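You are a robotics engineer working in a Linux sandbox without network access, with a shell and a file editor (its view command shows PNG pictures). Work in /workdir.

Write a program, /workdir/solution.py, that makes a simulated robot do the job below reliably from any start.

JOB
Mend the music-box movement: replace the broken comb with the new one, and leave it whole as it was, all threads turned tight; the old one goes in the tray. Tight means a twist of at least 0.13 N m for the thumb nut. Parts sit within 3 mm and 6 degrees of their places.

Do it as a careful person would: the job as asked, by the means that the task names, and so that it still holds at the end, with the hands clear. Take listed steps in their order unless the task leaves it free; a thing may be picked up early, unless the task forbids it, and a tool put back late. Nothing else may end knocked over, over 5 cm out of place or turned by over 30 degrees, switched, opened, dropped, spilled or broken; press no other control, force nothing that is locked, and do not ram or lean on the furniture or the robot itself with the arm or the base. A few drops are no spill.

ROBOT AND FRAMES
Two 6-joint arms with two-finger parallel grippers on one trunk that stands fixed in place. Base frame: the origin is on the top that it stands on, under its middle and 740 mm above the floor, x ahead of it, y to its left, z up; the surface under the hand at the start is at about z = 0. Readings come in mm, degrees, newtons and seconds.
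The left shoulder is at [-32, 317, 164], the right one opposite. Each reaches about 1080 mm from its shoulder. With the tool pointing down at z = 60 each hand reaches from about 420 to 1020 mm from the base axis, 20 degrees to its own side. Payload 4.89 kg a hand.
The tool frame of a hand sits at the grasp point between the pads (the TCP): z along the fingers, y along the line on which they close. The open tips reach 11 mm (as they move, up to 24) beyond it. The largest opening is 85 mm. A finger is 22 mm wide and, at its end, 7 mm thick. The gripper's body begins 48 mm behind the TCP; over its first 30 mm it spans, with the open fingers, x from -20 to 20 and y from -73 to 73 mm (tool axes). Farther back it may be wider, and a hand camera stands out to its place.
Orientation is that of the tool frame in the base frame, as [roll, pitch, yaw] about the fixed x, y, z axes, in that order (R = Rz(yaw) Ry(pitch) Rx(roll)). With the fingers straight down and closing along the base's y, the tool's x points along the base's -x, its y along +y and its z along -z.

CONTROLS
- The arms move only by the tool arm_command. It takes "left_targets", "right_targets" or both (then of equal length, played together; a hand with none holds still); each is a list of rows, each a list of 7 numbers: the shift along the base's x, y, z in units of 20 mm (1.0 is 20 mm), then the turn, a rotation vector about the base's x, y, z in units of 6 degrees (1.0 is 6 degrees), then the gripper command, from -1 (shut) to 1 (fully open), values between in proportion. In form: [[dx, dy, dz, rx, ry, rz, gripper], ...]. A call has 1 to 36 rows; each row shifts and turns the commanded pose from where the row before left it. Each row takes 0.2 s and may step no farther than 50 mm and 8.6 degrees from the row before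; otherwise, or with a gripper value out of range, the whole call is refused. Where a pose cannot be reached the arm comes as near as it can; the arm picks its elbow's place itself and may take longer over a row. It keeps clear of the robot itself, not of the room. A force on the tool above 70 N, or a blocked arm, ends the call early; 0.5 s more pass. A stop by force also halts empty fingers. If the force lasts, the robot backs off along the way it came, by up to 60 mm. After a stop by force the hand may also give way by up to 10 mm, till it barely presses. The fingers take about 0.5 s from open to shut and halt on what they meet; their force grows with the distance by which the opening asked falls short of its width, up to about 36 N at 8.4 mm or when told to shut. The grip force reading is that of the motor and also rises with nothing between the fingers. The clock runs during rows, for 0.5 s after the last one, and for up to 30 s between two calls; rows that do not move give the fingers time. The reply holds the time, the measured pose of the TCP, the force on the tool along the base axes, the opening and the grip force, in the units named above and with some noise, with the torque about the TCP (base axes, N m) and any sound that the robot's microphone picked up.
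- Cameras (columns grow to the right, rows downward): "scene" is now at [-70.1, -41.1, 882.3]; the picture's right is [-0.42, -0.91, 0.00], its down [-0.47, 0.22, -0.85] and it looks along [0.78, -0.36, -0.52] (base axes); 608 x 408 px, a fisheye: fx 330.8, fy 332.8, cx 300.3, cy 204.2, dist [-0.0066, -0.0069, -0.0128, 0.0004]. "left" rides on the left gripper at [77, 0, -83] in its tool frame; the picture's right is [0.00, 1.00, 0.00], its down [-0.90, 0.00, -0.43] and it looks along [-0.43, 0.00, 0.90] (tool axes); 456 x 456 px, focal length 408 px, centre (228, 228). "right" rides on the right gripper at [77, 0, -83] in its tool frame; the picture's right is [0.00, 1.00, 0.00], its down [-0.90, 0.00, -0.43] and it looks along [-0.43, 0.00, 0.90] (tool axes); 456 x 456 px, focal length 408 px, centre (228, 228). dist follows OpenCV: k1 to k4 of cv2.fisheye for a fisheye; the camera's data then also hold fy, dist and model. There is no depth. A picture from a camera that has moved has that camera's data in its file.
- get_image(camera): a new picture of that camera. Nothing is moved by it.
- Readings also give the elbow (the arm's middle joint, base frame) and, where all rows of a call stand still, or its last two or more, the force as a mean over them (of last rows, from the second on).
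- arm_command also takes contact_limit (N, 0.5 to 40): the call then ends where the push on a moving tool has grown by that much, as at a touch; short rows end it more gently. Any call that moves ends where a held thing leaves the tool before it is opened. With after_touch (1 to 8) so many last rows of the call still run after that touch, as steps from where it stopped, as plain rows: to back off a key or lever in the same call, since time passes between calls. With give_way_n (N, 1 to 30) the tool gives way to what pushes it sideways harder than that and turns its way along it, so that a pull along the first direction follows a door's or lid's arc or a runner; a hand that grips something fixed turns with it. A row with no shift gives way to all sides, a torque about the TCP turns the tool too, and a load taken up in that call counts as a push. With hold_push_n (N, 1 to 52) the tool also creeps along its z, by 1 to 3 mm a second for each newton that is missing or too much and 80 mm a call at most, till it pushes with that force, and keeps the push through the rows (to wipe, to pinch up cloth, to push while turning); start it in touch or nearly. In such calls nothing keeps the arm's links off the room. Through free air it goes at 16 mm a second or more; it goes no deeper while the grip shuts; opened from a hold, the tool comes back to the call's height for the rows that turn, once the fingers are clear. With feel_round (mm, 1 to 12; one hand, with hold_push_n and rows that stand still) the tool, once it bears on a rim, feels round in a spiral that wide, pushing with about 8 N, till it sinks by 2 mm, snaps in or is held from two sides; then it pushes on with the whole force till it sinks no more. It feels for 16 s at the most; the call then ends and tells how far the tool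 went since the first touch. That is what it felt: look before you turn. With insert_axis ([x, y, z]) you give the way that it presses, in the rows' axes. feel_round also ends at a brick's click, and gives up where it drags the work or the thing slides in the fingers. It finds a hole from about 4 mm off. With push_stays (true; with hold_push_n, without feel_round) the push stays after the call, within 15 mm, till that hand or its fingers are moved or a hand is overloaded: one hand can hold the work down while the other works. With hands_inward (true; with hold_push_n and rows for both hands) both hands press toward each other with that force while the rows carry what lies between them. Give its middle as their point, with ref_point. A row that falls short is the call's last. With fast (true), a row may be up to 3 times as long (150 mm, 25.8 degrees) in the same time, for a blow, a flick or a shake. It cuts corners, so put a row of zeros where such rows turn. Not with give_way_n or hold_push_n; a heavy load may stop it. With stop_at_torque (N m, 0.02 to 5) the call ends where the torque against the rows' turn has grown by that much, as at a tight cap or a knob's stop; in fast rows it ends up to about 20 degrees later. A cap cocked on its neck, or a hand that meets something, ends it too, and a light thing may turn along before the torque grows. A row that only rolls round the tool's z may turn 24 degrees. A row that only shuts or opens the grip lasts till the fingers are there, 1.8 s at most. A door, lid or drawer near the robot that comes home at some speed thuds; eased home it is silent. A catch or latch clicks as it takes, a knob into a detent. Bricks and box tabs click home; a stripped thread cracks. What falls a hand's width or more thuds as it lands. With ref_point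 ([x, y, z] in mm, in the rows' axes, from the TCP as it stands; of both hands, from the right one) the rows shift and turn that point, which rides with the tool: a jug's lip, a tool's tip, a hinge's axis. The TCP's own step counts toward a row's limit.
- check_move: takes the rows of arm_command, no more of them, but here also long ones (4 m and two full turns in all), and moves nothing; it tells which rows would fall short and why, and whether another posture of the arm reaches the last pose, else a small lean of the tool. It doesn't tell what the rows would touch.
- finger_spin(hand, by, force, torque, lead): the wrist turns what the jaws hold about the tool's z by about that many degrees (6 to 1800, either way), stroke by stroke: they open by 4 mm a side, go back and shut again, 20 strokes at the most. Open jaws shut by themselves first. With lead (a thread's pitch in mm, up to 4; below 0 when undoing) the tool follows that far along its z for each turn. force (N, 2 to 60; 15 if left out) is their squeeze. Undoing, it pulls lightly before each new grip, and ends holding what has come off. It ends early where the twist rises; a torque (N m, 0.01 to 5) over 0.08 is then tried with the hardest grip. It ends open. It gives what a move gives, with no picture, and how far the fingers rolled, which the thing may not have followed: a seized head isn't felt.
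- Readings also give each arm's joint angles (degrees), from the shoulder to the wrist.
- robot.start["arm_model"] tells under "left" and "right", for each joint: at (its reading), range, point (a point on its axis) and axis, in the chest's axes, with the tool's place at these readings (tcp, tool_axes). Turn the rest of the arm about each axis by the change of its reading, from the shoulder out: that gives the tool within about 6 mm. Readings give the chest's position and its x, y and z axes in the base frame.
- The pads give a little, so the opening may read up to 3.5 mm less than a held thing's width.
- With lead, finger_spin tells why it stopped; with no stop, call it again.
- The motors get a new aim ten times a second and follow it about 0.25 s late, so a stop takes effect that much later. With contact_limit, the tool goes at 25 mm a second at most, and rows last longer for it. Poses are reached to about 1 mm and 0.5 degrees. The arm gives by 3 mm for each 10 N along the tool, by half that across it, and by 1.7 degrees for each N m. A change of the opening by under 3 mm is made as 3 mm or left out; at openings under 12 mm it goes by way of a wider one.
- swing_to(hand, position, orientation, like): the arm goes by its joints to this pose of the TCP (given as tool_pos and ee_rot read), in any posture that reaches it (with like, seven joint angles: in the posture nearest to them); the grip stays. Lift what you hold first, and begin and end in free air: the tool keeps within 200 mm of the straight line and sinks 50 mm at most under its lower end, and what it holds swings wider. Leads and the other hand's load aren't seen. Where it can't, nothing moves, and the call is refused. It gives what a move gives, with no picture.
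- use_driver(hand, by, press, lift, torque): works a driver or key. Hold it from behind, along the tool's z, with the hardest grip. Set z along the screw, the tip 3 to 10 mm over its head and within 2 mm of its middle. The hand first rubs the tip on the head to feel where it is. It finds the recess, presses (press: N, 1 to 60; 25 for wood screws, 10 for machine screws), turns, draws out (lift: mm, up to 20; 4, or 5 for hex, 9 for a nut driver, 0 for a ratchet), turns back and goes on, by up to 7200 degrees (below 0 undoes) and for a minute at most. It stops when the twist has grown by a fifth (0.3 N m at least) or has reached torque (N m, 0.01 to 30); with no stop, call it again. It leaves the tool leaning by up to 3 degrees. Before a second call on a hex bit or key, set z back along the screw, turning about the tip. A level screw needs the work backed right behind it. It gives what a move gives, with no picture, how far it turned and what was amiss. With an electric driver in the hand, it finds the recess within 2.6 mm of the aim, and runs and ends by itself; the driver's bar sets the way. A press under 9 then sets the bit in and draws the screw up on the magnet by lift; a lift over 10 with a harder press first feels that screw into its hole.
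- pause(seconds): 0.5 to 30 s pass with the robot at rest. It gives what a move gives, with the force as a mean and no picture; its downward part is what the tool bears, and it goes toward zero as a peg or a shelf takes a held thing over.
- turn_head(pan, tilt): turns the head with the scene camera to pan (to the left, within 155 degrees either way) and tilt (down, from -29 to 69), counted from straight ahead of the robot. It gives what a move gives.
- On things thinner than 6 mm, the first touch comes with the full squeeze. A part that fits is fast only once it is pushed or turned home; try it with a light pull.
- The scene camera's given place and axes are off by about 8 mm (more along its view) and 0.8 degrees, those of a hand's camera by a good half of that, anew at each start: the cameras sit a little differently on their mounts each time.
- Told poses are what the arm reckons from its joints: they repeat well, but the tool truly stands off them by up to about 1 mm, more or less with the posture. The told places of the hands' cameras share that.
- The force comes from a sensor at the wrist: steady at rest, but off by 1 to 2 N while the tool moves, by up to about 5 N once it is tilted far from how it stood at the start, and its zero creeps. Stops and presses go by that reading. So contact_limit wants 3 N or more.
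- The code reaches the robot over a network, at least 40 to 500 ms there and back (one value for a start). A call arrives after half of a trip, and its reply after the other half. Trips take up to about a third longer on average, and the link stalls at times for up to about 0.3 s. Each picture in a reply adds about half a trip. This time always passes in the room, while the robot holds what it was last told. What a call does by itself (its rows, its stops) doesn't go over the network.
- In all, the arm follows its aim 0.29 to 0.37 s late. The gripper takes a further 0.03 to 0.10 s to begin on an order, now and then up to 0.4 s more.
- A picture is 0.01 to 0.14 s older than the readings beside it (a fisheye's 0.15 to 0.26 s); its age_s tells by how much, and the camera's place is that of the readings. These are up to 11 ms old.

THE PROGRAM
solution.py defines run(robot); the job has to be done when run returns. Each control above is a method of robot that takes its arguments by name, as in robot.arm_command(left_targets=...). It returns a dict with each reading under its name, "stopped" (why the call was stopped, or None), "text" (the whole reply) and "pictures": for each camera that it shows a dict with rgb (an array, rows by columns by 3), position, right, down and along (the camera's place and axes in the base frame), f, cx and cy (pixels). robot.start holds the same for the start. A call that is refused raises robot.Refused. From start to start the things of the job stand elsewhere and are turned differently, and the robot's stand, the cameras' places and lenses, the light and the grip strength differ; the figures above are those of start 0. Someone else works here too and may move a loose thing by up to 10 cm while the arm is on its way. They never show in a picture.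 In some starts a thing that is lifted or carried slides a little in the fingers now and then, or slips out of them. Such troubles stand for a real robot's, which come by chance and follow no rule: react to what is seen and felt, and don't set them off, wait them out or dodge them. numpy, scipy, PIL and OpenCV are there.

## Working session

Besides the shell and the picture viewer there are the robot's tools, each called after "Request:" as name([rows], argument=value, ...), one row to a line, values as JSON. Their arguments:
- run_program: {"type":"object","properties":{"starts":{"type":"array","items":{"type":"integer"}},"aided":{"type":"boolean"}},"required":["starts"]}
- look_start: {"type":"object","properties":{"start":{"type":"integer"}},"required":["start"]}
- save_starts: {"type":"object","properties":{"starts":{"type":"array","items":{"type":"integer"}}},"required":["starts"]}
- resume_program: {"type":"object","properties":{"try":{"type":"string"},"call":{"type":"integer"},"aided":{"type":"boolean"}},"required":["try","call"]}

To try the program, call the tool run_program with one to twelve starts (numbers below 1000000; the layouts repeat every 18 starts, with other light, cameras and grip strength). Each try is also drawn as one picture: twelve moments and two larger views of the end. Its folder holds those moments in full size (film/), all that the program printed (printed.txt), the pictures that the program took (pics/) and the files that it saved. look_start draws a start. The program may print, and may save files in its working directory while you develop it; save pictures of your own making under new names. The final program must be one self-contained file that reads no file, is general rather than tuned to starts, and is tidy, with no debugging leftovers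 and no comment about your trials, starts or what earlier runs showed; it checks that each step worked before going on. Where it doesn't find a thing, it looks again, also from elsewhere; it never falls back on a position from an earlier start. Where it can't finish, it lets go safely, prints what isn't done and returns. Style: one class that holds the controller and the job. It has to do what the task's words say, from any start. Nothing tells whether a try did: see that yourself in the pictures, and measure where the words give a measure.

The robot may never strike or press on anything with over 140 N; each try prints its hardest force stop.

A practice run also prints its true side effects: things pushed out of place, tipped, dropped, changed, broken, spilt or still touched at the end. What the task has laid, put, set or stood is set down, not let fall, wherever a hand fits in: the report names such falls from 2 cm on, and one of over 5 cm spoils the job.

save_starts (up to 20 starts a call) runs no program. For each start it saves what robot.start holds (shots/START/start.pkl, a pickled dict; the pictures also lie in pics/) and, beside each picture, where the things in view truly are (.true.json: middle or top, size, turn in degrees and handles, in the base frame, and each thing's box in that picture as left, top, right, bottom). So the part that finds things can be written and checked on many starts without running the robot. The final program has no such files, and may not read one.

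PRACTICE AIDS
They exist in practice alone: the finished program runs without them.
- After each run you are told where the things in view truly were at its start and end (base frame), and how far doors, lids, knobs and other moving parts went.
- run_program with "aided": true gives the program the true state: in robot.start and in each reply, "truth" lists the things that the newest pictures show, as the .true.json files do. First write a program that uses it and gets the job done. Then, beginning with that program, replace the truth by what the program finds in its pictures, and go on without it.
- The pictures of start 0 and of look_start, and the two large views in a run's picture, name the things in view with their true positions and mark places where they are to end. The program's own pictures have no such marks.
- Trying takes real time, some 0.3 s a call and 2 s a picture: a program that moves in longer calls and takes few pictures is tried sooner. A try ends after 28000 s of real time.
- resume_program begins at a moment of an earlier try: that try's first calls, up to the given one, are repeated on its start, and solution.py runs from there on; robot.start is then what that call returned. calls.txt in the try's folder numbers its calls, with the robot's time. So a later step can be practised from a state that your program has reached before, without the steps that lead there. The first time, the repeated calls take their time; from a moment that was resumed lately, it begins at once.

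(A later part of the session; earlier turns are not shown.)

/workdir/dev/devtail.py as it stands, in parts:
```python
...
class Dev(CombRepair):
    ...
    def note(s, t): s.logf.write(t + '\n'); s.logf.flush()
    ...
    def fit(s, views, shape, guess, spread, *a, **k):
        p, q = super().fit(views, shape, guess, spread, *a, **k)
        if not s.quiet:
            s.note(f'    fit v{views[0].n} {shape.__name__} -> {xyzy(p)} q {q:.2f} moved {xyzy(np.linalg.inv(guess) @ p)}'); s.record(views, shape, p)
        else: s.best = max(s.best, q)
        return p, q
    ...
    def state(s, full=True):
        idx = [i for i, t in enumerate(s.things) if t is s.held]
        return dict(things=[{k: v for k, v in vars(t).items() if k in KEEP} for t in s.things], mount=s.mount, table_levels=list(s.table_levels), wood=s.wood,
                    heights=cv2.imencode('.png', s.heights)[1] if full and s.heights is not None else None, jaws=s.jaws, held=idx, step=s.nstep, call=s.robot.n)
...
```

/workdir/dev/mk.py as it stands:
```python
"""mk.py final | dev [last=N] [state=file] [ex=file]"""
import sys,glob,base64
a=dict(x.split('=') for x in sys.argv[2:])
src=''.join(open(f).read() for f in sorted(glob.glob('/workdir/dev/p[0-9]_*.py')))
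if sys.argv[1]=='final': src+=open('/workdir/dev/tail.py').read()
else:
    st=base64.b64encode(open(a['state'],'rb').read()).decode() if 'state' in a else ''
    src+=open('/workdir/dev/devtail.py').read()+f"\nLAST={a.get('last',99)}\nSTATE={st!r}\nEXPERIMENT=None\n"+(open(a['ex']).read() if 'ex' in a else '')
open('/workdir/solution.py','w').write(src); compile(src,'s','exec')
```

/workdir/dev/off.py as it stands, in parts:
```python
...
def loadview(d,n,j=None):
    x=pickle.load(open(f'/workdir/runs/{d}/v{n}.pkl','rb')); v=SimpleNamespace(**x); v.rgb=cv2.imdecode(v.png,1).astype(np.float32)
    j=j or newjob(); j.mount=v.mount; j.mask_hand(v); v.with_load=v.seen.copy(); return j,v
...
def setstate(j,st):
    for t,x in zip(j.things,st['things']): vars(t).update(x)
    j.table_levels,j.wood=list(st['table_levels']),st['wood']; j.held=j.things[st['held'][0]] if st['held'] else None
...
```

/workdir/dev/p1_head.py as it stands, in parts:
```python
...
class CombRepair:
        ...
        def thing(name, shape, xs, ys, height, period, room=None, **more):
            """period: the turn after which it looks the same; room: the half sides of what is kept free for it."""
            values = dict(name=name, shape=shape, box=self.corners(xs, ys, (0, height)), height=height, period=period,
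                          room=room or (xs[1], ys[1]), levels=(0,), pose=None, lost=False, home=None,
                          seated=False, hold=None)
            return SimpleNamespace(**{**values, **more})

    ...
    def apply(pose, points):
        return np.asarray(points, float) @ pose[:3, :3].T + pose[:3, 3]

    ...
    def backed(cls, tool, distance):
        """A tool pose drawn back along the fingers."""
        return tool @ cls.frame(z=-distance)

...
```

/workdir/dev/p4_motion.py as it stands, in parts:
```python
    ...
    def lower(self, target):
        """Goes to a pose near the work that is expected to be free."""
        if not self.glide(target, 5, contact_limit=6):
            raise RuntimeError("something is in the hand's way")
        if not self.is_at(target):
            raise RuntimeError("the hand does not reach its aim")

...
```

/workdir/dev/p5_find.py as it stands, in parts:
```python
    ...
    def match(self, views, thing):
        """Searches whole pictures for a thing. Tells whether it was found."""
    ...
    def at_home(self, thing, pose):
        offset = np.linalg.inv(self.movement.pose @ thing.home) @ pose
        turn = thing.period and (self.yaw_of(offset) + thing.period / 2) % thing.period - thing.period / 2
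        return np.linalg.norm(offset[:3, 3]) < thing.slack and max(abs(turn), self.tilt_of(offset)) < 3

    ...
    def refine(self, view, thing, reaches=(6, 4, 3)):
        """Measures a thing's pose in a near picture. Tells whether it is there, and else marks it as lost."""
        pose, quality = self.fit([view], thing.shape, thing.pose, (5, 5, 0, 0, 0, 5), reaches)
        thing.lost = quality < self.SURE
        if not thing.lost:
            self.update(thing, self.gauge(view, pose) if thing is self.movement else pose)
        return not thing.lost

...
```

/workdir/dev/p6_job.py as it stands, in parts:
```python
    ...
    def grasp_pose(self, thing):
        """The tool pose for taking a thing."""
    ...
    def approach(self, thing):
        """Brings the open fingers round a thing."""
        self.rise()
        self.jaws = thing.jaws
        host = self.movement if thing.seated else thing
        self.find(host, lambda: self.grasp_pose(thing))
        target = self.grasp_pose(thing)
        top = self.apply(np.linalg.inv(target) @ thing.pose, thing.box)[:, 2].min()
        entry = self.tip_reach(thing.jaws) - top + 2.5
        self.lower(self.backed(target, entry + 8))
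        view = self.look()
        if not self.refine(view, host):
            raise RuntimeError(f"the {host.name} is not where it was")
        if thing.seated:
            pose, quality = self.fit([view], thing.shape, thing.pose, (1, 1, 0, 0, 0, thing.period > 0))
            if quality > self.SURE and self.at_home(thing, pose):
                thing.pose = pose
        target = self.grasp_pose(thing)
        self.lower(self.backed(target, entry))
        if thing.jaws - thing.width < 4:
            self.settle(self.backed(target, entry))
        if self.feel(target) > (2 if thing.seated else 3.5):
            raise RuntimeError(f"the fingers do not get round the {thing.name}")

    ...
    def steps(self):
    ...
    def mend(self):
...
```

View /workdir/pics/a.png

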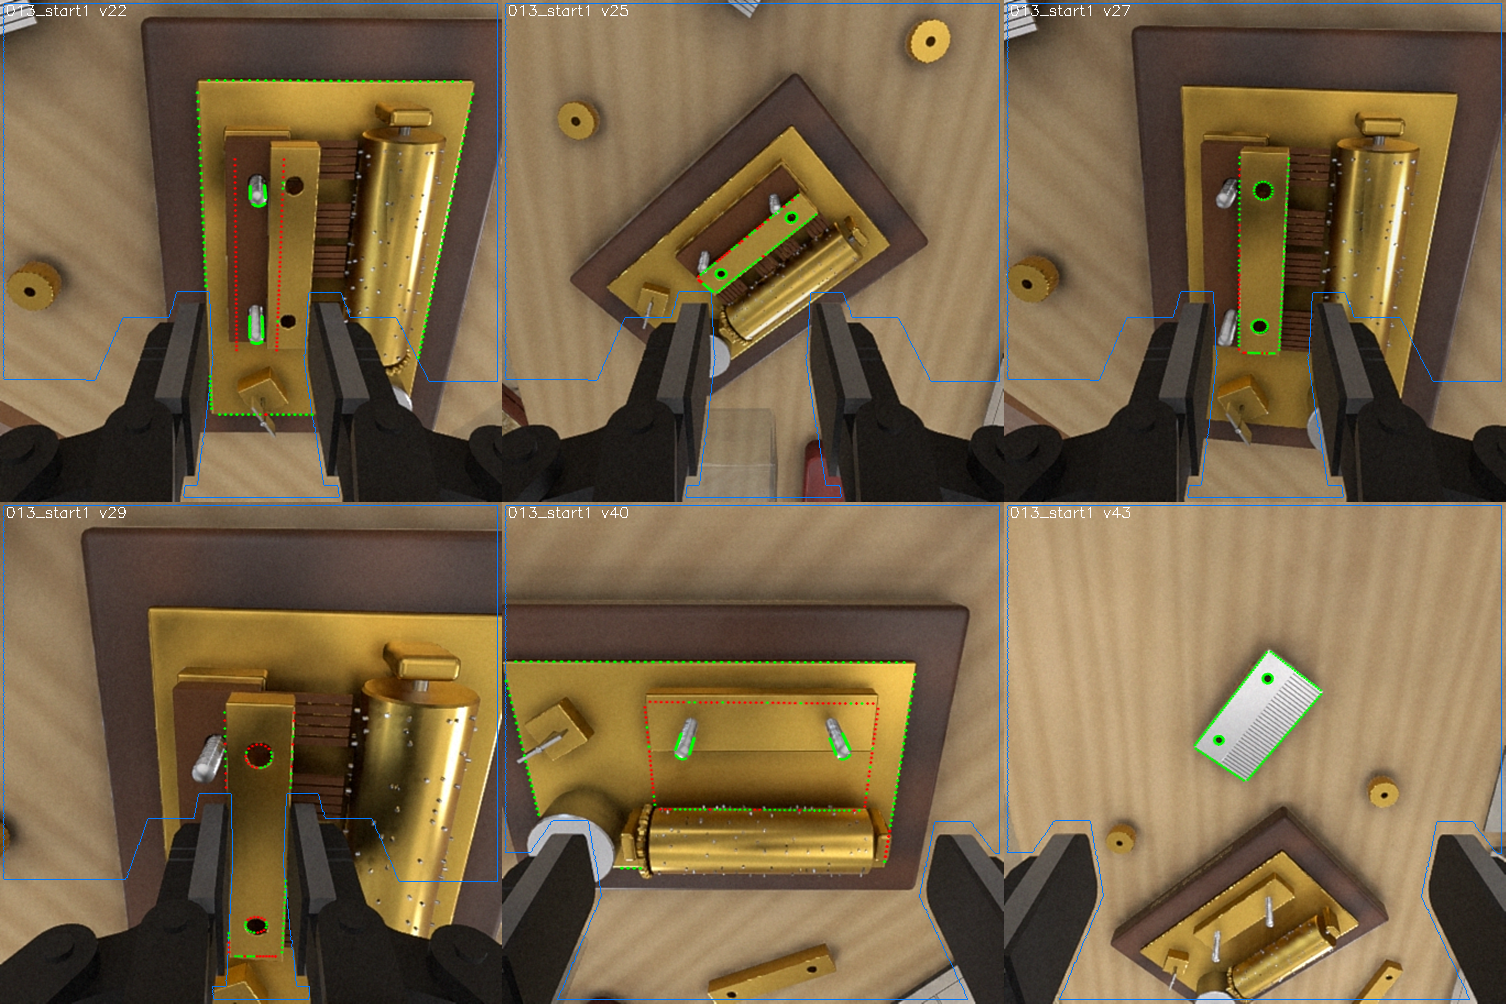

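```bash
cd /workdir/dev && python3 - <<'EOF'
s=open('p6_job.py').read()
old=s[s.index("        if not self.refine(view, host):"):s.index("        target = self.grasp_pose(thing)\n        self.lower(self.backed(target, entry))")]
new='''        self.refine(view, host)
        if thing.seated:
            pose, quality = self.fit([view], thing.shape, thing.pose, (1, 1, 0, 0, 0, thing.period > 0))
            if quality > self.SURE and self.at_home(thing, pose):
                thing.pose, host.lost = pose, False
        if host.lost:
            raise RuntimeError(f"the {host.name} is not where it was")
'''
s=s.replace(old,new); open('p6_job.py','w').write(s)
EOF
cat > fault.py <<'EOF'
DROPS = {1: .25, 2: .5, 3: .5, 4: .3, 5: .5, 6: .3, 7: .3, 8: .4, 9: .4, 10: .3}
def EXPERIMENT(j):
    rng = np.random.default_rng(int(j.robot.start['pictures']['right']['rgb'][::7, ::7].sum()))
    fuses = {k: rng.uniform(25, 130) for k, p in DROPS.items() if rng.random() < p}
    j.note(f'FUSES {fuses}')
    play = j.play
    def faulty(steps, rest=1, **o):
        if j.held and j.nstep in fuses and not o:
            for i, st in enumerate(steps):
                fuses[j.nstep] -= np.linalg.norm(st[:3])
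                if fuses[j.nstep] < 0:
                    del fuses[j.nstep]
                    S = np.array([*steps[:i + 2], *np.zeros((6, 6))])[:i + 6] / [20, 20, 20, 6, 6, 6]
                    g = np.full(len(S), -1.0); g[max(0, i - 1):i + 2] = min(1, (j.held.width + 5) / 42.5 - 1)
                    j.note(f'INJECT {j.held.name}'); print('inject', j.nstep, j.held.name)
                    j.reading = j.robot.arm_command(right_targets=np.column_stack([S, g]).tolist())
                    return play([], rest=2)
        return play(steps, rest, **o)
    j.play = faulty
    j.mend()
EOF
python3 mk.py dev ex=fault.py
```

```text
(no output)
```

Request:
run_program(starts=[2,3,4,5,6,8,11,14,15,16,20,21], aided=true)

```text
start 2: the program ran to its end; ended at 354 s after 102 calls; force stops 0; side effects: none; picture: runs/014_start2/film.png
truly, at the start (base frame, mm): music box movement middle [457.0, -470.0, 31.0], turned 15.0 degrees; new comb middle [511.0, -305.0, 16.0], turned 29.0 degrees; clamp bar middle [445.0, -502.0, 48.0], turned 15.0 degrees; dust cover middle [457.0, -470.0, 61.0], turned 15.0 degrees; broken comb middle [442.0, -491.0, 40.0], turned 15.0 degrees; scrap top [760.0, -351.0, 4.0], turned 157.0 degrees; thread stand leaflet middle [380.0, -134.0, 133.0], turned -180.0 degrees; cone cup middle [635.0, 49.0, 6.0], turned 180.0 degrees; cone cup middle [630.0, 137.0, 6.0], turned 180.0 degrees; cone holder middle [744.0, 54.0, 20.0], turned -180.0 degrees; thread stand base middle [450.0, 150.0, 34.0], turned 180.0 degrees; music box leaflet middle [820.0, -117.0, 133.0], turned 1.0 degrees; cone holder middle [732.0, 127.0, 20.0], turned -180.0 degrees; lower mast middle [298.0, 65.0, 62.0], turned -180.0 degrees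; cone cup middle [625.0, 225.0, 6.0], turned 180.0 degrees; cone holder middle [720.0, 200.0, 20.0], turned -180.0 degrees
truly, at the end (base frame, mm): music box movement middle [455.0, -468.0, 31.0], turned 13.0 degrees; new comb middle [511.0, -305.0, 16.0], turned 29.0 degrees; clamp bar middle [442.0, -500.0, 48.0], turned 13.0 degrees; dust cover middle [681.0, -488.0, 39.0], turned 0.0 degrees; thumb nut middle [409.0, -488.0, 52.0], turned 99.0 degrees; thumb nut middle [468.0, -494.0, 61.0], turned 14.0 degrees; broken comb middle [439.0, -489.0, 40.0], turned 13.0 degrees; scrap top [760.0, -351.0, 4.0], turned 157.0 degrees; thread stand leaflet middle [380.0, -134.0, 133.0], turned -180.0 degrees; cone cup middle [635.0, 49.0, 6.0], turned 180.0 degrees; cone cup middle [630.0, 137.0, 6.0], turned 180.0 degrees; cone holder middle [744.0, 54.0, 20.0], turned -180.0 degrees; thread stand base middle [450.0, 150.0, 34.0], turned 180.0 degrees; music box leaflet middle [820.0, -117.0, 133.0], turned 1.0 degrees; cone holder middle [732.0, 127.0, 20.0], turned -180.0 degrees; lower mast middle [298.0, 65.0, 62.0], turned -180.0 degrees
inject 2 thumb nut
Trying again: the thumb nut slipped out of the fingers.
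Trying again: the fingers do not get round the thumb nut.
Trying again: something is in the hand's way.
Trying again: something is in the hand's way.
Trying again: something is in the hand's way.
Trying again: something is in the hand's way.
Trying again: the fingers do not get round the thumb nut.
Trying again: the fingers do not get round the thumb nut.
Not done: undoing a thumb nut; undoing a thumb nut; taking the clamp bar off; laying the old comb in the tray; fitting the new comb; fitting the clamp bar; tightening a thumb nut; tightening a thumb nut; putting the cover back

start 3: the program ran to its end; ended at 695 s after 168 calls; force stops 0; side effects: none; picture: runs/014_start3/film.png
truly, at the start (base frame, mm): music box movement middle [738.0, -333.0, 31.0], turned -3.0 degrees; new comb middle [515.0, -376.0, 16.0], turned 12.0 degrees; clamp bar middle [716.0, -360.0, 48.0], turned -3.0 degrees; dust cover middle [738.0, -333.0, 61.0], turned -3.0 degrees; thumb nut middle [690.0, -359.0, 61.0], turned -3.0 degrees; thumb nut middle [743.0, -361.0, 61.0], turned -3.0 degrees; broken comb middle [717.0, -348.0, 40.0], turned -3.0 degrees; scrap top [975.0, -325.0, 4.0], turned 0.0 degrees; thread stand leaflet middle [430.0, -134.0, 133.0], turned -180.0 degrees; lower mast middle [348.0, 65.0, 62.0], turned -180.0 degrees; peg block middle [320.0, 65.0, 11.0], turned -180.0 degrees; blue thread cone middle [315.0, 170.0, 50.0], turned -180.0 degrees; red thread cone middle [200.0, 80.0, 50.0], turned 180.0 degrees; thread stand base middle [500.0, 150.0, 34.0], turned 180.0 degrees; yellow thread cone middle [210.0, 180.0, 50.0], turned -180.0 degrees; comb rest middle [515.0, -377.0, 6.0], turned 12.0 degrees
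truly, at the end (base frame, mm): music box movement middle [736.0, -333.0, 31.0], turned -4.0 degrees; new comb middle [515.0, -376.0, 16.0], turned 12.0 degrees; clamp bar middle [699.0, -332.0, 46.0], turned -7.0 degrees; dust cover middle [737.0, -487.0, 39.0], turned 0.0 degrees; thumb nut middle [627.0, -414.0, 11.0], turned 80.0 degrees; broken comb middle [715.0, -349.0, 40.0], turned -4.0 degrees; scrap top [975.0, -325.0, 4.0], turned 0.0 degrees; music box leaflet middle [865.0, -136.0, 133.0], turned 0.0 degrees; tray middle [975.0, -325.0, 11.0], turned 0.0 degrees; thread stand leaflet middle [430.0, -134.0, 133.0], turned -180.0 degrees; lower mast middle [348.0, 65.0, 62.0], turned -180.0 degrees; peg block middle [320.0, 65.0, 11.0], turned -180.0 degrees; blue thread cone middle [315.0, 170.0, 50.0], turned -180.0 degrees; red thread cone middle [200.0, 80.0, 50.0], turned 180.0 degrees; cone cup middle [685.0, 49.0, 6.0], turned 180.0 degrees; cone holder middle [794.0, 54.0, 20.0], turned -180.0 degrees
inject 2 thumb nut
Trying again: the thumb nut slipped out of the fingers.
inject 3 thumb nut
Trying again: the thumb nut slipped out of the fingers.
inject 4 clamp bar
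Trying again: the clamp bar slipped out of the fingers.
Trying again: something is in the hand's way.
Trying again: something is in the hand's way.
Trying again: something is in the hand's way.
Trying again: something is in the hand's way.
Trying again: something is in the hand's way.
Trying again: something is in the hand's way.
Trying again: something is in the hand's way.
Not done: taking the clamp bar off; laying the old comb in the tray; fitting the new comb; fitting the clamp bar; tightening a thumb nut; tightening a thumb nut; putting the cover back

start 4: the program ran to its end; ended at 837 s after 258 calls; force stops 0; side effects: mb nut1 on the floor; picture: runs/014_start4/film.png
truly, at the start (base frame, mm): music box movement middle [678.0, -366.0, 31.0], turned 15.0 degrees; new comb middle [440.0, -286.0, 16.0], turned -34.0 degrees; clamp bar middle [666.0, -398.0, 48.0], turned 15.0 degrees; dust cover middle [678.0, -366.0, 61.0], turned 15.0 degrees; thumb nut middle [692.0, -391.0, 61.0], turned 15.0 degrees; broken comb middle [663.0, -387.0, 40.0], turned 15.0 degrees; scrap top [925.0, -275.0, 4.0], turned 0.0 degrees; thread stand leaflet middle [380.0, -84.0, 133.0], turned 180.0 degrees; lower mast middle [298.0, 115.0, 62.0], turned 180.0 degrees; peg block middle [270.0, 115.0, 11.0], turned 180.0 degrees; thread stand base middle [450.0, 200.0, 34.0], turned 180.0 degrees; red thread cone middle [150.0, 130.0, 50.0], turned 180.0 degrees; blue thread cone middle [265.0, 220.0, 50.0], turned 180.0 degrees; cone cup middle [635.0, 99.0, 6.0], turned 180.0 degrees; yellow thread cone middle [160.0, 230.0, 50.0], turned 180.0 degrees; cone cup middle [630.0, 187.0, 6.0], turned 180.0 degrees
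truly, at the end (base frame, mm): music box movement middle [676.0, -366.0, 31.0], turned 14.0 degrees; new comb middle [440.0, -286.0, 16.0], turned -34.0 degrees; clamp bar middle [663.0, -398.0, 49.0], turned 14.0 degrees; dust cover middle [473.0, -448.0, 39.0], turned 0.0 degrees; thumb nut middle [665.0, -503.0, 8.0], turned 139.0 degrees; broken comb middle [661.0, -386.0, 40.0], turned 14.0 degrees; scrap top [925.0, -275.0, 4.0], turned 0.0 degrees; thread stand leaflet middle [380.0, -84.0, 133.0], turned 180.0 degrees; lower mast middle [298.0, 115.0, 62.0], turned 180.0 degrees; peg block middle [270.0, 115.0, 11.0], turned 180.0 degrees; thread stand base middle [450.0, 200.0, 34.0], turned 180.0 degrees; red thread cone middle [150.0, 130.0, 50.0], turned 180.0 degrees; blue thread cone middle [265.0, 220.0, 50.0], turned 180.0 degrees; cone cup middle [635.0, 99.0, 6.0], turned 180.0 degrees; tray middle [925.0, -275.0, 11.0], turned 0.0 degrees; yellow thread cone middle [160.0, 230.0, 50.0], turned 180.0 degrees
inject 1 dust cover
Trying again: the dust cover slipped out of the fingers.
inject 2 thumb nut
Trying again: the thumb nut slipped out of the fingers.
inject 3 thumb nut
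Trying again: the thumb nut slipped out of the fingers.
Trying again: the thumb nut is not to be seen.
Trying again: the thumb nut is not to be seen.
Trying again: the thumb nut is not to be seen.
Trying again: the thumb nut is not to be seen.
Trying again: the thumb nut is not to be seen.
Trying again: the thumb nut is not to be seen.
Trying again: the thumb nut is not to be seen.
Not done: undoing a thumb nut; taking the clamp bar off; laying the old comb in the tray; fitting the new comb; fitting the clamp bar; tightening a thumb nut; tightening a thumb nut; putting the cover back

start 5: the program ran to its end; ended at 1197 s after 253 calls; force stops 0; side effects: none; picture: runs/014_start5/film.png
truly, at the start (base frame, mm): music box movement middle [729.0, -329.0, 31.0], turned -39.0 degrees; new comb middle [533.0, -231.0, 16.0], turned 9.0 degrees; clamp bar middle [696.0, -337.0, 48.0], turned -39.0 degrees; dust cover middle [729.0, -328.0, 61.0], turned -39.0 degrees; thumb nut middle [675.0, -320.0, 61.0], turned -39.0 degrees; thumb nut middle [717.0, -355.0, 61.0], turned -39.0 degrees; broken comb middle [703.0, -329.0, 40.0], turned -39.0 degrees; scrap top [975.0, -275.0, 4.0], turned 0.0 degrees; thread stand leaflet middle [430.0, -84.0, 133.0], turned 180.0 degrees; lower mast middle [348.0, 115.0, 62.0], turned 180.0 degrees; peg block middle [320.0, 115.0, 11.0], turned 180.0 degrees; comb rest middle [534.0, -232.0, 6.0], turned 9.0 degrees; thread stand base middle [500.0, 200.0, 34.0], turned 180.0 degrees; cone cup middle [685.0, 99.0, 6.0], turned 180.0 degrees; blue thread cone middle [315.0, 220.0, 50.0], turned 180.0 degrees; red thread cone middle [200.0, 130.0, 50.0], turned 180.0 degrees
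truly, at the end (base frame, mm): music box movement middle [725.0, -329.0, 31.0], turned -41.0 degrees; new comb middle [700.0, -328.0, 40.0], turned -41.0 degrees; clamp bar middle [691.0, -337.0, 48.0], turned -41.0 degrees; dust cover middle [726.0, -329.0, 61.0], turned -40.0 degrees; thumb nut middle [671.0, -320.0, 61.0], turned -44.0 degrees; thumb nut middle [712.0, -355.0, 61.0], turned -65.0 degrees; broken comb middle [981.0, -273.0, 8.0], turned 0.0 degrees; scrap top [975.0, -275.0, 4.0], turned 0.0 degrees; thread stand leaflet middle [430.0, -84.0, 133.0], turned 180.0 degrees; comb rest middle [534.0, -232.0, 6.0], turned 9.0 degrees; music box leaflet middle [865.0, -87.0, 133.0], turned 0.0 degrees; tray middle [975.0, -275.0, 11.0], turned 0.0 degrees; lower mast middle [348.0, 115.0, 62.0], turned 180.0 degrees; peg block middle [320.0, 115.0, 11.0], turned 180.0 degrees; thread stand base middle [500.0, 200.0, 34.0], turned 180.0 degrees; cone cup middle [685.0, 99.0, 6.0], turned 180.0 degrees
inject 1 dust cover
Trying again: the dust cover slipped out of the fingers.
inject 2 thumb nut
Trying again: the thumb nut slipped out of the fingers.
inject 3 thumb nut
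Trying again: the thumb nut slipped out of the fingers.
The movement is mended.

start 6: the program ran to its end; ended at 1198 s after 289 calls; force stops 0; side effects: none; picture: runs/014_start6/film.png
truly, at the start (base frame, mm): music box movement middle [759.0, -339.0, 31.0], turned 7.0 degrees; new comb middle [489.0, -295.0, 16.0], turned -17.0 degrees; clamp bar middle [743.0, -369.0, 48.0], turned 7.0 degrees; dust cover middle [759.0, -339.0, 61.0], turned 7.0 degrees; thumb nut middle [716.0, -372.0, 61.0], turned 7.0 degrees; thumb nut middle [769.0, -366.0, 61.0], turned 7.0 degrees; broken comb middle [741.0, -358.0, 40.0], turned 7.0 degrees; scrap top [975.0, -275.0, 4.0], turned 0.0 degrees; thread stand leaflet middle [430.0, -84.0, 133.0], turned -180.0 degrees; lower mast middle [348.0, 115.0, 62.0], turned -180.0 degrees; peg block middle [320.0, 115.0, 11.0], turned -180.0 degrees; thread stand base middle [500.0, 200.0, 34.0], turned 180.0 degrees; blue thread cone middle [315.0, 220.0, 50.0], turned -180.0 degrees; cone cup middle [685.0, 99.0, 6.0], turned 180.0 degrees; comb rest middle [488.0, -296.0, 6.0], turned -17.0 degrees; red thread cone middle [200.0, 130.0, 50.0], turned 180.0 degrees
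truly, at the end (base frame, mm): music box movement middle [756.0, -338.0, 31.0], turned 5.0 degrees; new comb middle [738.0, -356.0, 40.0], turned 5.0 degrees; clamp bar middle [739.0, -368.0, 48.0], turned 5.0 degrees; dust cover middle [757.0, -338.0, 61.0], turned 5.0 degrees; thumb nut middle [712.0, -370.0, 61.0], turned 57.0 degrees; thumb nut middle [765.0, -365.0, 61.0], turned 56.0 degrees; broken comb middle [981.0, -274.0, 8.0], turned 0.0 degrees; scrap top [975.0, -275.0, 4.0], turned 0.0 degrees; thread stand leaflet middle [430.0, -84.0, 133.0], turned -180.0 degrees; tray middle [975.0, -275.0, 11.0], turned 0.0 degrees; music box leaflet middle [873.0, -85.0, 133.0], turned -1.0 degrees; lower mast middle [348.0, 115.0, 62.0], turned -180.0 degrees; comb rest middle [488.0, -296.0, 6.0], turned -17.0 degrees; peg block middle [320.0, 115.0, 11.0], turned -180.0 degrees; thread stand base middle [500.0, 200.0, 34.0], turned 180.0 degrees; blue thread cone middle [315.0, 220.0, 50.0], turned -180.0 degrees
inject 1 dust cover
Trying again: the dust cover slipped out of the fingers.
inject 3 thumb nut
Trying again: the thumb nut slipped out of the fingers.
inject 5 old comb
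Trying again: the old comb slipped out of the fingers.
inject 7 clamp bar
Trying again: the clamp bar slipped out of the fingers.
The movement is mended.

start 8: the program ran to its end; ended at 1281 s after 320 calls; force stops 0; side effects: none; picture: runs/014_start8/film.png
truly, at the start (base frame, mm): music box movement middle [597.0, -414.0, 31.0], turned -3.0 degrees; new comb middle [368.0, -328.0, 16.0], turned 5.0 degrees; clamp bar middle [576.0, -441.0, 48.0], turned -3.0 degrees; dust cover middle [597.0, -414.0, 61.0], turned -3.0 degrees; thumb nut middle [549.0, -440.0, 61.0], turned -3.0 degrees; thumb nut middle [602.0, -442.0, 61.0], turned -3.0 degrees; broken comb middle [576.0, -429.0, 40.0], turned -3.0 degrees; scrap top [875.0, -325.0, 4.0], turned 0.0 degrees; thread stand leaflet middle [330.0, -134.0, 133.0], turned -180.0 degrees; cone cup middle [585.0, 49.0, 6.0], turned 180.0 degrees; lower mast middle [248.0, 65.0, 62.0], turned -180.0 degrees; thread stand base middle [400.0, 150.0, 34.0], turned 180.0 degrees; cone cup middle [580.0, 137.0, 6.0], turned 180.0 degrees; cone holder middle [694.0, 54.0, 20.0], turned -180.0 degrees; music box leaflet middle [765.0, -136.0, 133.0], turned 0.0 degrees; cone holder middle [682.0, 127.0, 20.0], turned -180.0 degrees
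truly, at the end (base frame, mm): music box movement middle [593.0, -413.0, 31.0], turned -5.0 degrees; new comb middle [572.0, -427.0, 40.0], turned -5.0 degrees; clamp bar middle [571.0, -439.0, 48.0], turned -5.0 degrees; dust cover middle [595.0, -413.0, 61.0], turned -5.0 degrees; thumb nut middle [544.0, -437.0, 61.0], turned 147.0 degrees; thumb nut middle [598.0, -441.0, 61.0], turned 89.0 degrees; broken comb middle [874.0, -322.0, 8.0], turned 0.0 degrees; scrap top [875.0, -325.0, 4.0], turned 0.0 degrees; thread stand leaflet middle [330.0, -134.0, 133.0], turned -180.0 degrees; comb rest middle [368.0, -330.0, 6.0], turned 5.0 degrees; tray middle [875.0, -325.0, 11.0], turned 0.0 degrees; music box leaflet middle [765.0, -136.0, 133.0], turned 0.0 degrees; cone cup middle [585.0, 49.0, 6.0], turned 180.0 degrees; lower mast middle [248.0, 65.0, 62.0], turned -180.0 degrees; thread stand base middle [400.0, 150.0, 34.0], turned 180.0 degrees; cone cup middle [580.0, 137.0, 6.0], turned 180.0 degrees
Trying again: the dust cover slipped out of the fingers.
inject 2 thumb nut
Trying again: the thumb nut slipped out of the fingers.
inject 5 old comb
Trying again: the old comb slipped out of the fingers.
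inject 8 thumb nut
Trying again: the thumb nut slipped out of the fingers.
Trying again: the thumb nut is not where it was.
inject 9 thumb nut
Trying again: the thumb nut slipped out of the fingers.
The movement is mended.

start 11: the program ran to its end; ended at 825 s after 226 calls; force stops 0; side effects: none; picture: runs/014_start11/film.png
truly, at the start (base frame, mm): music box movement middle [653.0, -448.0, 31.0], turned -20.0 degrees; new comb middle [384.0, -452.0, 16.0], turned -22.0 degrees; clamp bar middle [625.0, -468.0, 48.0], turned -20.0 degrees; dust cover middle [653.0, -448.0, 61.0], turned -20.0 degrees; thumb nut middle [599.0, -458.0, 61.0], turned -20.0 degrees; thumb nut middle [650.0, -477.0, 61.0], turned -20.0 degrees; broken comb middle [629.0, -457.0, 40.0], turned -20.0 degrees; scrap top [875.0, -325.0, 4.0], turned 0.0 degrees; cone cup middle [585.0, 49.0, 6.0], turned 180.0 degrees; comb rest middle [384.0, -453.0, 6.0], turned -22.0 degrees; music box leaflet middle [765.0, -136.0, 133.0], turned 0.0 degrees; cone holder middle [694.0, 54.0, 20.0], turned -180.0 degrees; thread stand leaflet middle [330.0, -134.0, 133.0], turned -180.0 degrees; cone cup middle [580.0, 137.0, 6.0], turned 180.0 degrees; cone holder middle [682.0, 127.0, 20.0], turned -180.0 degrees; thread stand base middle [400.0, 150.0, 34.0], turned 180.0 degrees
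truly, at the end (base frame, mm): music box movement middle [651.0, -448.0, 31.0], turned -21.0 degrees; clamp bar middle [623.0, -467.0, 49.0], turned -21.0 degrees; dust cover middle [457.0, -336.0, 39.0], turned 0.0 degrees; thumb nut middle [688.0, -459.0, 38.0], turned -39.0 degrees; broken comb middle [627.0, -456.0, 40.0], turned -21.0 degrees; scrap top [875.0, -325.0, 4.0], turned 0.0 degrees; cone cup middle [585.0, 49.0, 6.0], turned 180.0 degrees; music box leaflet middle [765.0, -136.0, 133.0], turned 0.0 degrees; cone holder middle [694.0, 54.0, 20.0], turned -180.0 degrees; thread stand leaflet middle [330.0, -134.0, 133.0], turned -180.0 degrees; cone cup middle [580.0, 137.0, 6.0], turned 180.0 degrees; cone holder middle [682.0, 127.0, 20.0], turned -180.0 degrees; tray middle [875.0, -325.0, 11.0], turned 0.0 degrees; thread stand base middle [400.0, 150.0, 34.0], turned 180.0 degrees; cone holder middle [670.0, 200.0, 20.0], turned -180.0 degrees; cone cup middle [575.0, 225.0, 6.0], turned 180.0 degrees
inject 3 thumb nut
Trying again: the thumb nut slipped out of the fingers.
Trying again: the thumb nut is not to be seen.
Trying again: the thumb nut is not to be seen.
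Trying again: the thumb nut is not to be seen.
Trying again: the thumb nut is not to be seen.
Trying again: the thumb nut is not to be seen.
Trying again: the thumb nut is not to be seen.
Trying again: the thumb nut is not to be seen.
Not done: undoing a thumb nut; taking the clamp bar off; laying the old comb in the tray; fitting the new comb; fitting the clamp bar; tightening a thumb nut; tightening a thumb nut; putting the cover back

start 14: the program ran to its end; ended at 1048 s after 349 calls; force stops 0; side effects: none; picture: runs/014_start14/film.png
truly, at the start (base frame, mm): music box movement middle [744.0, -326.0, 31.0], turned -7.0 degrees; new comb middle [510.0, -292.0, 16.0], turned 28.0 degrees; clamp bar middle [721.0, -351.0, 48.0], turned -7.0 degrees; dust cover middle [744.0, -326.0, 61.0], turned -7.0 degrees; thumb nut middle [694.0, -348.0, 61.0], turned -7.0 degrees; thumb nut middle [748.0, -355.0, 61.0], turned -7.0 degrees; broken comb middle [722.0, -340.0, 40.0], turned -7.0 degrees; scrap top [1025.0, -225.0, 4.0], turned 0.0 degrees; thread stand leaflet middle [480.0, -34.0, 133.0], turned -180.0 degrees; comb rest middle [510.0, -294.0, 6.0], turned 28.0 degrees; lower mast middle [398.0, 165.0, 62.0], turned -180.0 degrees; cone cup middle [735.0, 149.0, 6.0], turned 180.0 degrees; thread stand base middle [550.0, 250.0, 34.0], turned 180.0 degrees; peg block middle [370.0, 165.0, 11.0], turned -180.0 degrees; music box leaflet middle [915.0, -36.0, 133.0], turned 0.0 degrees; cone cup middle [730.0, 237.0, 6.0], turned 180.0 degrees
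truly, at the end (base frame, mm): music box movement middle [742.0, -326.0, 31.0], turned -8.0 degrees; new comb middle [721.0, -339.0, 40.0], turned -8.0 degrees; clamp bar middle [719.0, -351.0, 49.0], turned -8.0 degrees; dust cover middle [537.0, -440.0, 39.0], turned 0.0 degrees; thumb nut middle [407.0, -239.0, 11.0], turned 130.0 degrees; broken comb middle [1040.0, -226.0, 8.0], turned 2.0 degrees; scrap top [1025.0, -225.0, 4.0], turned 0.0 degrees; comb rest middle [510.0, -293.0, 6.0], turned 28.0 degrees; thread stand leaflet middle [480.0, -34.0, 133.0], turned -180.0 degrees; tail boom middle [77.0, -145.0, 25.0], turned 0.0 degrees; shaft block middle [80.0, -78.0, 15.0], turned 0.0 degrees; lower mast middle [398.0, 165.0, 62.0], turned -180.0 degrees; cone cup middle [735.0, 149.0, 6.0], turned 180.0 degrees; thread stand base middle [550.0, 250.0, 34.0], turned 180.0 degrees; peg block middle [370.0, 165.0, 11.0], turned -180.0 degrees; music box leaflet middle [915.0, -36.0, 133.0], turned 0.0 degrees
inject 2 thumb nut
Trying again: the thumb nut slipped out of the fingers.
inject 3 thumb nut
Trying again: the thumb nut slipped out of the fingers.
inject 4 clamp bar
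Trying again: the clamp bar slipped out of the fingers.
inject 7 clamp bar
Trying again: the clamp bar slipped out of the fingers.
inject 8 thumb nut
Trying again: the thumb nut slipped out of the fingers.
Trying again: the thumb nut had fallen over.
Trying again: the thumb nut is not where it was.
Trying again: the thumb nut is not where it was.
Trying again: the thumb nut is not where it was.
Trying again: the thumb nut is not where it was.
Trying again: the thumb nut is not where it was.
Trying again: the thumb nut is not where it was.
Not done: tightening a thumb nut; tightening a thumb nut; putting the cover back

start 15: the program ran to its end; ended at 1008 s after 340 calls; force stops 0; side effects: none; picture: runs/014_start15/film.png
truly, at the start (base frame, mm): music box movement middle [734.0, -381.0, 31.0], turned -41.0 degrees; new comb middle [514.0, -352.0, 16.0], turned -2.0 degrees; clamp bar middle [701.0, -389.0, 48.0], turned -41.0 degrees; dust cover middle [734.0, -381.0, 61.0], turned -41.0 degrees; thumb nut middle [680.0, -372.0, 61.0], turned -41.0 degrees; thumb nut middle [721.0, -407.0, 61.0], turned -41.0 degrees; broken comb middle [708.0, -381.0, 40.0], turned -41.0 degrees; scrap top [975.0, -275.0, 4.0], turned 0.0 degrees; thread stand leaflet middle [430.0, -84.0, 133.0], turned -180.0 degrees; lower mast middle [348.0, 115.0, 62.0], turned -180.0 degrees; peg block middle [320.0, 115.0, 11.0], turned -180.0 degrees; comb rest middle [514.0, -354.0, 6.0], turned -2.0 degrees; thread stand base middle [500.0, 200.0, 34.0], turned 180.0 degrees; cone cup middle [685.0, 99.0, 6.0], turned 180.0 degrees; blue thread cone middle [315.0, 220.0, 50.0], turned -180.0 degrees; red thread cone middle [200.0, 130.0, 50.0],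 turned 180.0 degrees
truly, at the end (base frame, mm): music box movement middle [732.0, -382.0, 31.0], turned -41.0 degrees; new comb middle [706.0, -381.0, 40.0], turned -41.0 degrees; clamp bar middle [699.0, -390.0, 49.0], turned 139.0 degrees; dust cover middle [557.0, -483.0, 39.0], turned 0.0 degrees; thumb nut middle [510.0, -257.0, 11.0], turned -89.0 degrees; broken comb middle [981.0, -273.0, 8.0], turned 0.0 degrees; scrap top [975.0, -275.0, 4.0], turned 0.0 degrees; comb rest middle [515.0, -354.0, 6.0], turned -2.0 degrees; thread stand leaflet middle [430.0, -84.0, 133.0], turned -180.0 degrees; lower mast middle [348.0, 115.0, 62.0], turned -180.0 degrees; peg block middle [320.0, 115.0, 11.0], turned -180.0 degrees; thread stand base middle [500.0, 200.0, 34.0], turned 180.0 degrees; cone cup middle [685.0, 99.0, 6.0], turned 180.0 degrees; blue thread cone middle [315.0, 220.0, 50.0], turned -180.0 degrees; red thread cone middle [200.0, 130.0, 50.0], turned 180.0 degrees; cone cup middle [680.0, 187.0, 6.0], turned 180.0 degrees
inject 2 thumb nut
Trying again: the thumb nut slipped out of the fingers.
inject 3 thumb nut
Trying again: the thumb nut slipped out of the fingers.
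inject 4 clamp bar
Trying again: the clamp bar slipped out of the fingers.
inject 5 old comb
Trying again: the old comb slipped out of the fingers.
Trying again: the thumb nut is not where it was.
Trying again: the thumb nut is not where it was.
Trying again: the thumb nut is not where it was.
Trying again: the thumb nut is not where it was.
Trying again: the thumb nut is not where it was.
Trying again: the thumb nut is not where it was.
Trying again: the thumb nut is not where it was.
Trying again: the thumb nut is not where it was.
Not done: tightening a thumb nut; tightening a thumb nut; putting the cover back

start 16: the program ran to its end; ended at 547 s after 118 calls; force stops 0; side effects: none; picture: runs/014_start16/film.png
truly, at the start (base frame, mm): music box movement middle [645.0, -386.0, 31.0], turned 41.0 degrees; new comb middle [416.0, -383.0, 16.0], turned 40.0 degrees; clamp bar middle [649.0, -420.0, 48.0], turned 41.0 degrees; dust cover middle [645.0, -386.0, 61.0], turned 41.0 degrees; thumb nut middle [628.0, -438.0, 61.0], turned 41.0 degrees; thumb nut middle [669.0, -402.0, 61.0], turned 41.0 degrees; broken comb middle [641.0, -411.0, 40.0], turned 41.0 degrees; scrap top [925.0, -275.0, 4.0], turned 0.0 degrees; thread stand leaflet middle [380.0, -84.0, 133.0], turned -180.0 degrees; lower mast middle [298.0, 115.0, 62.0], turned -180.0 degrees; peg block middle [270.0, 115.0, 11.0], turned -180.0 degrees; blue thread cone middle [265.0, 220.0, 50.0], turned -180.0 degrees; thread stand base middle [450.0, 200.0, 34.0], turned 180.0 degrees; red thread cone middle [150.0, 130.0, 50.0], turned 180.0 degrees; comb rest middle [417.0, -384.0, 6.0], turned 40.0 degrees; cone cup middle [635.0, 99.0, 6.0], turned 180.0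 degrees
truly, at the end (base frame, mm): music box movement middle [644.0, -386.0, 31.0], turned 40.0 degrees; new comb middle [416.0, -383.0, 16.0], turned 40.0 degrees; clamp bar middle [647.0, -420.0, 49.0], turned 40.0 degrees; dust cover middle [829.0, -444.0, 39.0], turned 30.0 degrees; thumb nut middle [694.0, -384.0, 35.0], turned 115.0 degrees; broken comb middle [639.0, -411.0, 40.0], turned 40.0 degrees; scrap top [925.0, -275.0, 4.0], turned 0.0 degrees; thread stand leaflet middle [380.0, -84.0, 133.0], turned -180.0 degrees; tray middle [925.0, -275.0, 11.0], turned 0.0 degrees; lower mast middle [298.0, 115.0, 62.0], turned -180.0 degrees; music box leaflet middle [819.0, -51.0, 133.0], turned -2.0 degrees; peg block middle [270.0, 115.0, 11.0], turned -180.0 degrees; blue thread cone middle [265.0, 220.0, 50.0], turned -180.0 degrees; thread stand base middle [450.0, 200.0, 34.0], turned 180.0 degrees; red thread cone middle [150.0, 130.0, 50.0], turned 180.0 degrees; cone cup middle [635.0, 99.0, 6.0], turned 180.0 degrees
inject 3 thumb nut
Trying again: the thumb nut slipped out of the fingers.
Trying again: something is in the hand's way.
Trying again: something is in the hand's way.
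Trying again: something is in the hand's way.
Trying again: something is in the hand's way.
Trying again: something is in the hand's way.
Trying again: something is in the hand's way.
Trying again: something is in the hand's way.
Not done: undoing a thumb nut; taking the clamp bar off; laying the old comb in the tray; fitting the new comb; fitting the clamp bar; tightening a thumb nut; tightening a thumb nut; putting the cover back

start 20: the program ran to its end; ended at 1178 s after 266 calls; force stops 0; side effects: none; picture: runs/014_start20/film.png
truly, at the start (base frame, mm): music box movement middle [457.0, -470.0, 31.0], turned 15.0 degrees; new comb middle [511.0, -305.0, 16.0], turned 29.0 degrees; clamp bar middle [444.0, -502.0, 48.0], turned 15.0 degrees; dust cover middle [457.0, -470.0, 61.0], turned 15.0 degrees; thumb nut middle [418.0, -509.0, 61.0], turned 15.0 degrees; thumb nut middle [471.0, -496.0, 61.0], turned 15.0 degrees; broken comb middle [441.0, -491.0, 40.0], turned 15.0 degrees; scrap top [760.0, -351.0, 4.0], turned 157.0 degrees; thread stand leaflet middle [380.0, -134.0, 133.0], turned 180.0 degrees; cone cup middle [635.0, 49.0, 6.0], turned 180.0 degrees; cone cup middle [630.0, 137.0, 6.0], turned 180.0 degrees; cone holder middle [744.0, 54.0, 20.0], turned 180.0 degrees; comb rest middle [511.0, -307.0, 6.0], turned 29.0 degrees; thread stand base middle [450.0, 150.0, 34.0], turned 180.0 degrees; cone holder middle [732.0, 127.0, 20.0], turned 180.0 degrees; music box leaflet middle [820.0, -118.0, 133.0], turned 1.0 degrees
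truly, at the end (base frame, mm): music box movement middle [453.0, -468.0, 31.0], turned 12.0 degrees; new comb middle [437.0, -488.0, 40.0], turned 12.0 degrees; clamp bar middle [440.0, -500.0, 48.0], turned 12.0 degrees; dust cover middle [454.0, -468.0, 61.0], turned 12.0 degrees; thumb nut middle [413.0, -506.0, 61.0], turned 171.0 degrees; thumb nut middle [466.0, -494.0, 61.0], turned 120.0 degrees; broken comb middle [760.0, -350.0, 8.0], turned -23.0 degrees; scrap top [760.0, -351.0, 4.0], turned 157.0 degrees; comb rest middle [512.0, -307.0, 6.0], turned 29.0 degrees; thread stand leaflet middle [380.0, -134.0, 133.0], turned 180.0 degrees; cone cup middle [635.0, 49.0, 6.0], turned 180.0 degrees; tray middle [760.0, -351.0, 11.0], turned 157.0 degrees; cone cup middle [630.0, 137.0, 6.0], turned 180.0 degrees; cone holder middle [744.0, 54.0, 20.0], turned 180.0 degrees; thread stand base middle [450.0, 150.0, 34.0], turned 180.0 degrees; cone holder middle [732.0, 127.0, 20.0], turned 180.0 degrees
inject 8 thumb nut
Trying again: the thumb nut slipped out of the fingers.
inject 9 thumb nut
Trying again: the thumb nut slipped out of the fingers.
The movement is mended.

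start 21: the program ran to its end; ended at 671 s after 150 calls; force stops 0; side effects: mb worn was dropped, not set down; picture: runs/014_start21/film.png
truly, at the start (base frame, mm): music box movement middle [738.0, -333.0, 31.0], turned -3.0 degrees; new comb middle [515.0, -376.0, 16.0], turned 11.0 degrees; clamp bar middle [716.0, -360.0, 48.0], turned -3.0 degrees; dust cover middle [738.0, -333.0, 61.0], turned -3.0 degrees; thumb nut middle [689.0, -359.0, 61.0], turned -3.0 degrees; thumb nut middle [743.0, -362.0, 61.0], turned -3.0 degrees; broken comb middle [717.0, -349.0, 40.0], turned -3.0 degrees; scrap top [975.0, -325.0, 4.0], turned 0.0 degrees; thread stand leaflet middle [430.0, -134.0, 133.0], turned 180.0 degrees; cone cup middle [685.0, 49.0, 6.0], turned 180.0 degrees; lower mast middle [348.0, 65.0, 62.0], turned 180.0 degrees; thread stand base middle [500.0, 150.0, 34.0], turned 180.0 degrees; cone cup middle [680.0, 137.0, 6.0], turned 180.0 degrees; cone holder middle [794.0, 54.0, 20.0], turned 180.0 degrees; cone holder middle [782.0, 127.0, 20.0], turned 180.0 degrees; comb rest middle [515.0, -377.0, 6.0], turned 11.0 degrees
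truly, at the end (base frame, mm): music box movement middle [736.0, -333.0, 31.0], turned -4.0 degrees; new comb middle [515.0, -376.0, 16.0], turned 11.0 degrees; clamp bar middle [535.0, -485.0, 5.0], turned 0.0 degrees; dust cover middle [705.0, -484.0, 39.0], turned 0.0 degrees; thumb nut middle [845.0, -465.0, 8.0], turned 13.0 degrees; broken comb middle [718.0, -333.0, 45.0], turned -4.0 degrees; scrap top [975.0, -325.0, 4.0], turned 0.0 degrees; music box leaflet middle [865.0, -137.0, 133.0], turned 0.0 degrees; thread stand leaflet middle [430.0, -134.0, 133.0], turned 180.0 degrees; tray middle [975.0, -325.0, 11.0], turned 0.0 degrees; cone cup middle [685.0, 49.0, 6.0], turned 180.0 degrees; lower mast middle [348.0, 65.0, 62.0], turned 180.0 degrees; thread stand base middle [500.0, 150.0, 34.0], turned 180.0 degrees; cone cup middle [680.0, 137.0, 6.0], turned 180.0 degrees; cone holder middle [794.0, 54.0, 20.0], turned 180.0 degrees; cone holder middle [782.0, 127.0, 20.0], turned 180.0 degrees
inject 1 dust cover
Trying again: the dust cover slipped out of the fingers.
Trying again: the thumb nut slipped out of the fingers.
inject 5 old comb
Trying again: the old comb slipped out of the fingers.
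Trying again: the old comb lies so that it cannot be taken.
Trying again: the old comb lies so that it cannot be taken.
Trying again: the old comb lies so that it cannot be taken.
Trying again: the old comb lies so that it cannot be taken.
Trying again: the old comb lies so that it cannot be taken.
Trying again: the old comb lies so that it cannot be taken.
Trying again: the old comb lies so that it cannot be taken.
Not done: laying the old comb in the tray; fitting the new comb; fitting the clamp bar; tightening a thumb nut; tightening a thumb nut; putting the cover back
```

```bash
cd /workdir/dev && cat > drops.py <<'EOF'
from off import *
import re
for d in sorted(glob.glob(f'../runs/{sys.argv[1]}_start*')):
    d=d[8:]; L=open(f'../runs/{d}/log.txt').read().split('\n')
    for i,l in enumerate(L):
        m=re.match(r"TROUBLE.*the (.*) slipped",l)
        if not m: continue
        nm={'old comb':'broken comb'}.get(m[1],m[1]); ns=[int(x) for x in re.findall(r'view (\d+)','\n'.join(L[i:]))][:4]
        out={}
        for n in ns[:3]:
            j,v=loadview(d,n); setstate(j,v.state); Mi=np.linalg.inv(j.movement.pose)
            known=[j.apply(t.pose,t.box).mean(0) for t in j.things if t.name==m[1] and not t.lost] if 'nut' in nm else []
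            for t in v.truth:
                if t['name']==nm and all(np.linalg.norm(k-t['centre'])>8 for k in known): out=(j.apply(Mi,t['centre']).round(),t['tilt'])
        print(d[9:],'step',v.state['step'],'inj' if 'INJECT' in ''.join(L[i-5:i]) else 'REAL',nm,out,'views',ns[0])
EOF
python3 drops.py 014
```

```text
11 step 3 inj thumb nut (array([37.,  3., 38.]), 90) views 18
14 step 2 inj thumb nut (array([-49., -27.,  66.]), 0) views 14
14 step 3 inj thumb nut (array([  6., -29.,  66.]), 0) views 25
14 step 4 inj clamp bar (array([-21., -28.,  49.]), 0) views 36
14 step 7 inj clamp bar (array([ 120., -119.,    5.]), 0) views 56
14 step 8 inj thumb nut (array([ -38., -144.,   11.]), 90) views 70
15 step 2 inj thumb nut (array([-50., -28.,  96.]), 2) views 14
15 step 3 inj thumb nut (array([  12., -131.,    6.]), 0) views 28
15 step 4 inj clamp bar (array([-128.,    4.,   16.]), 19) views 35
15 step 5 inj broken comb (array([-21., -17.,  38.]), 0) views 47
16 step 3 inj thumb nut (array([ 39., -31.,  35.]), 0) views 18
2 step 2 inj thumb nut (array([-50.,  -8.,  52.]), 0) views 14
20 step 8 inj thumb nut (array([-51., 129.,   7.]), 0) views 44
20 step 9 inj thumb nut (array([161.,  48.,   8.]), 0) views 56
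21 step 1 inj dust cover (array([ 7., -6., 66.]), 0) views 10
21 step 3 REAL thumb nut (array([ 115., -126.,    8.]), 0) views 29
21 step 5 inj broken comb (array([-19.,  -2.,  45.]), 136) views 40
3 step 2 inj thumb nut (array([-107.,  -86.,   10.]), 90) views 14
3 step 3 inj thumb nut (array([  6., -28.,  65.]), 0) views 21
3 step 4 inj clamp bar (array([-38.,  -0.,  45.]), 11) views 35
4 step 1 inj dust cover (array([-1.,  1., 61.]), 0) views 10
4 step 2 inj thumb nut (array([-49., -27.,  66.]), 0) views 18
4 step 3 inj thumb nut {} views 29
5 step 1 inj dust cover (array([-2.,  1., 61.]), 0) views 10
5 step 2 inj thumb nut (array([ -66., -100.,    8.]), 0) views 18
5 step 3 inj thumb nut (array([  90., -105.,    7.]), 0) views 25
6 step 1 inj dust cover (array([-0.,  0., 60.]), 0) views 10
6 step 3 inj thumb nut (array([  30., -113.,    7.]), 0) views 22
6 step 5 inj broken comb (array([-20., -16.,  39.]), 0) views 33
6 step 7 inj clamp bar (array([  52., -173.,    4.]), 0) views 51
8 step 1 REAL dust cover (array([ 2.,  2., 66.]), 0) views 10
8 step 2 inj thumb nut (array([ -30., -106.,    8.]), 0) views 22
8 step 5 inj broken comb (array([-20., -17.,  40.]), 0) views 37
8 step 8 inj thumb nut (array([ -27., -106.,    8.]), 0) views 61
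8 step 9 inj thumb nut (array([  45., -130.,    8.]), 0) views 79
```

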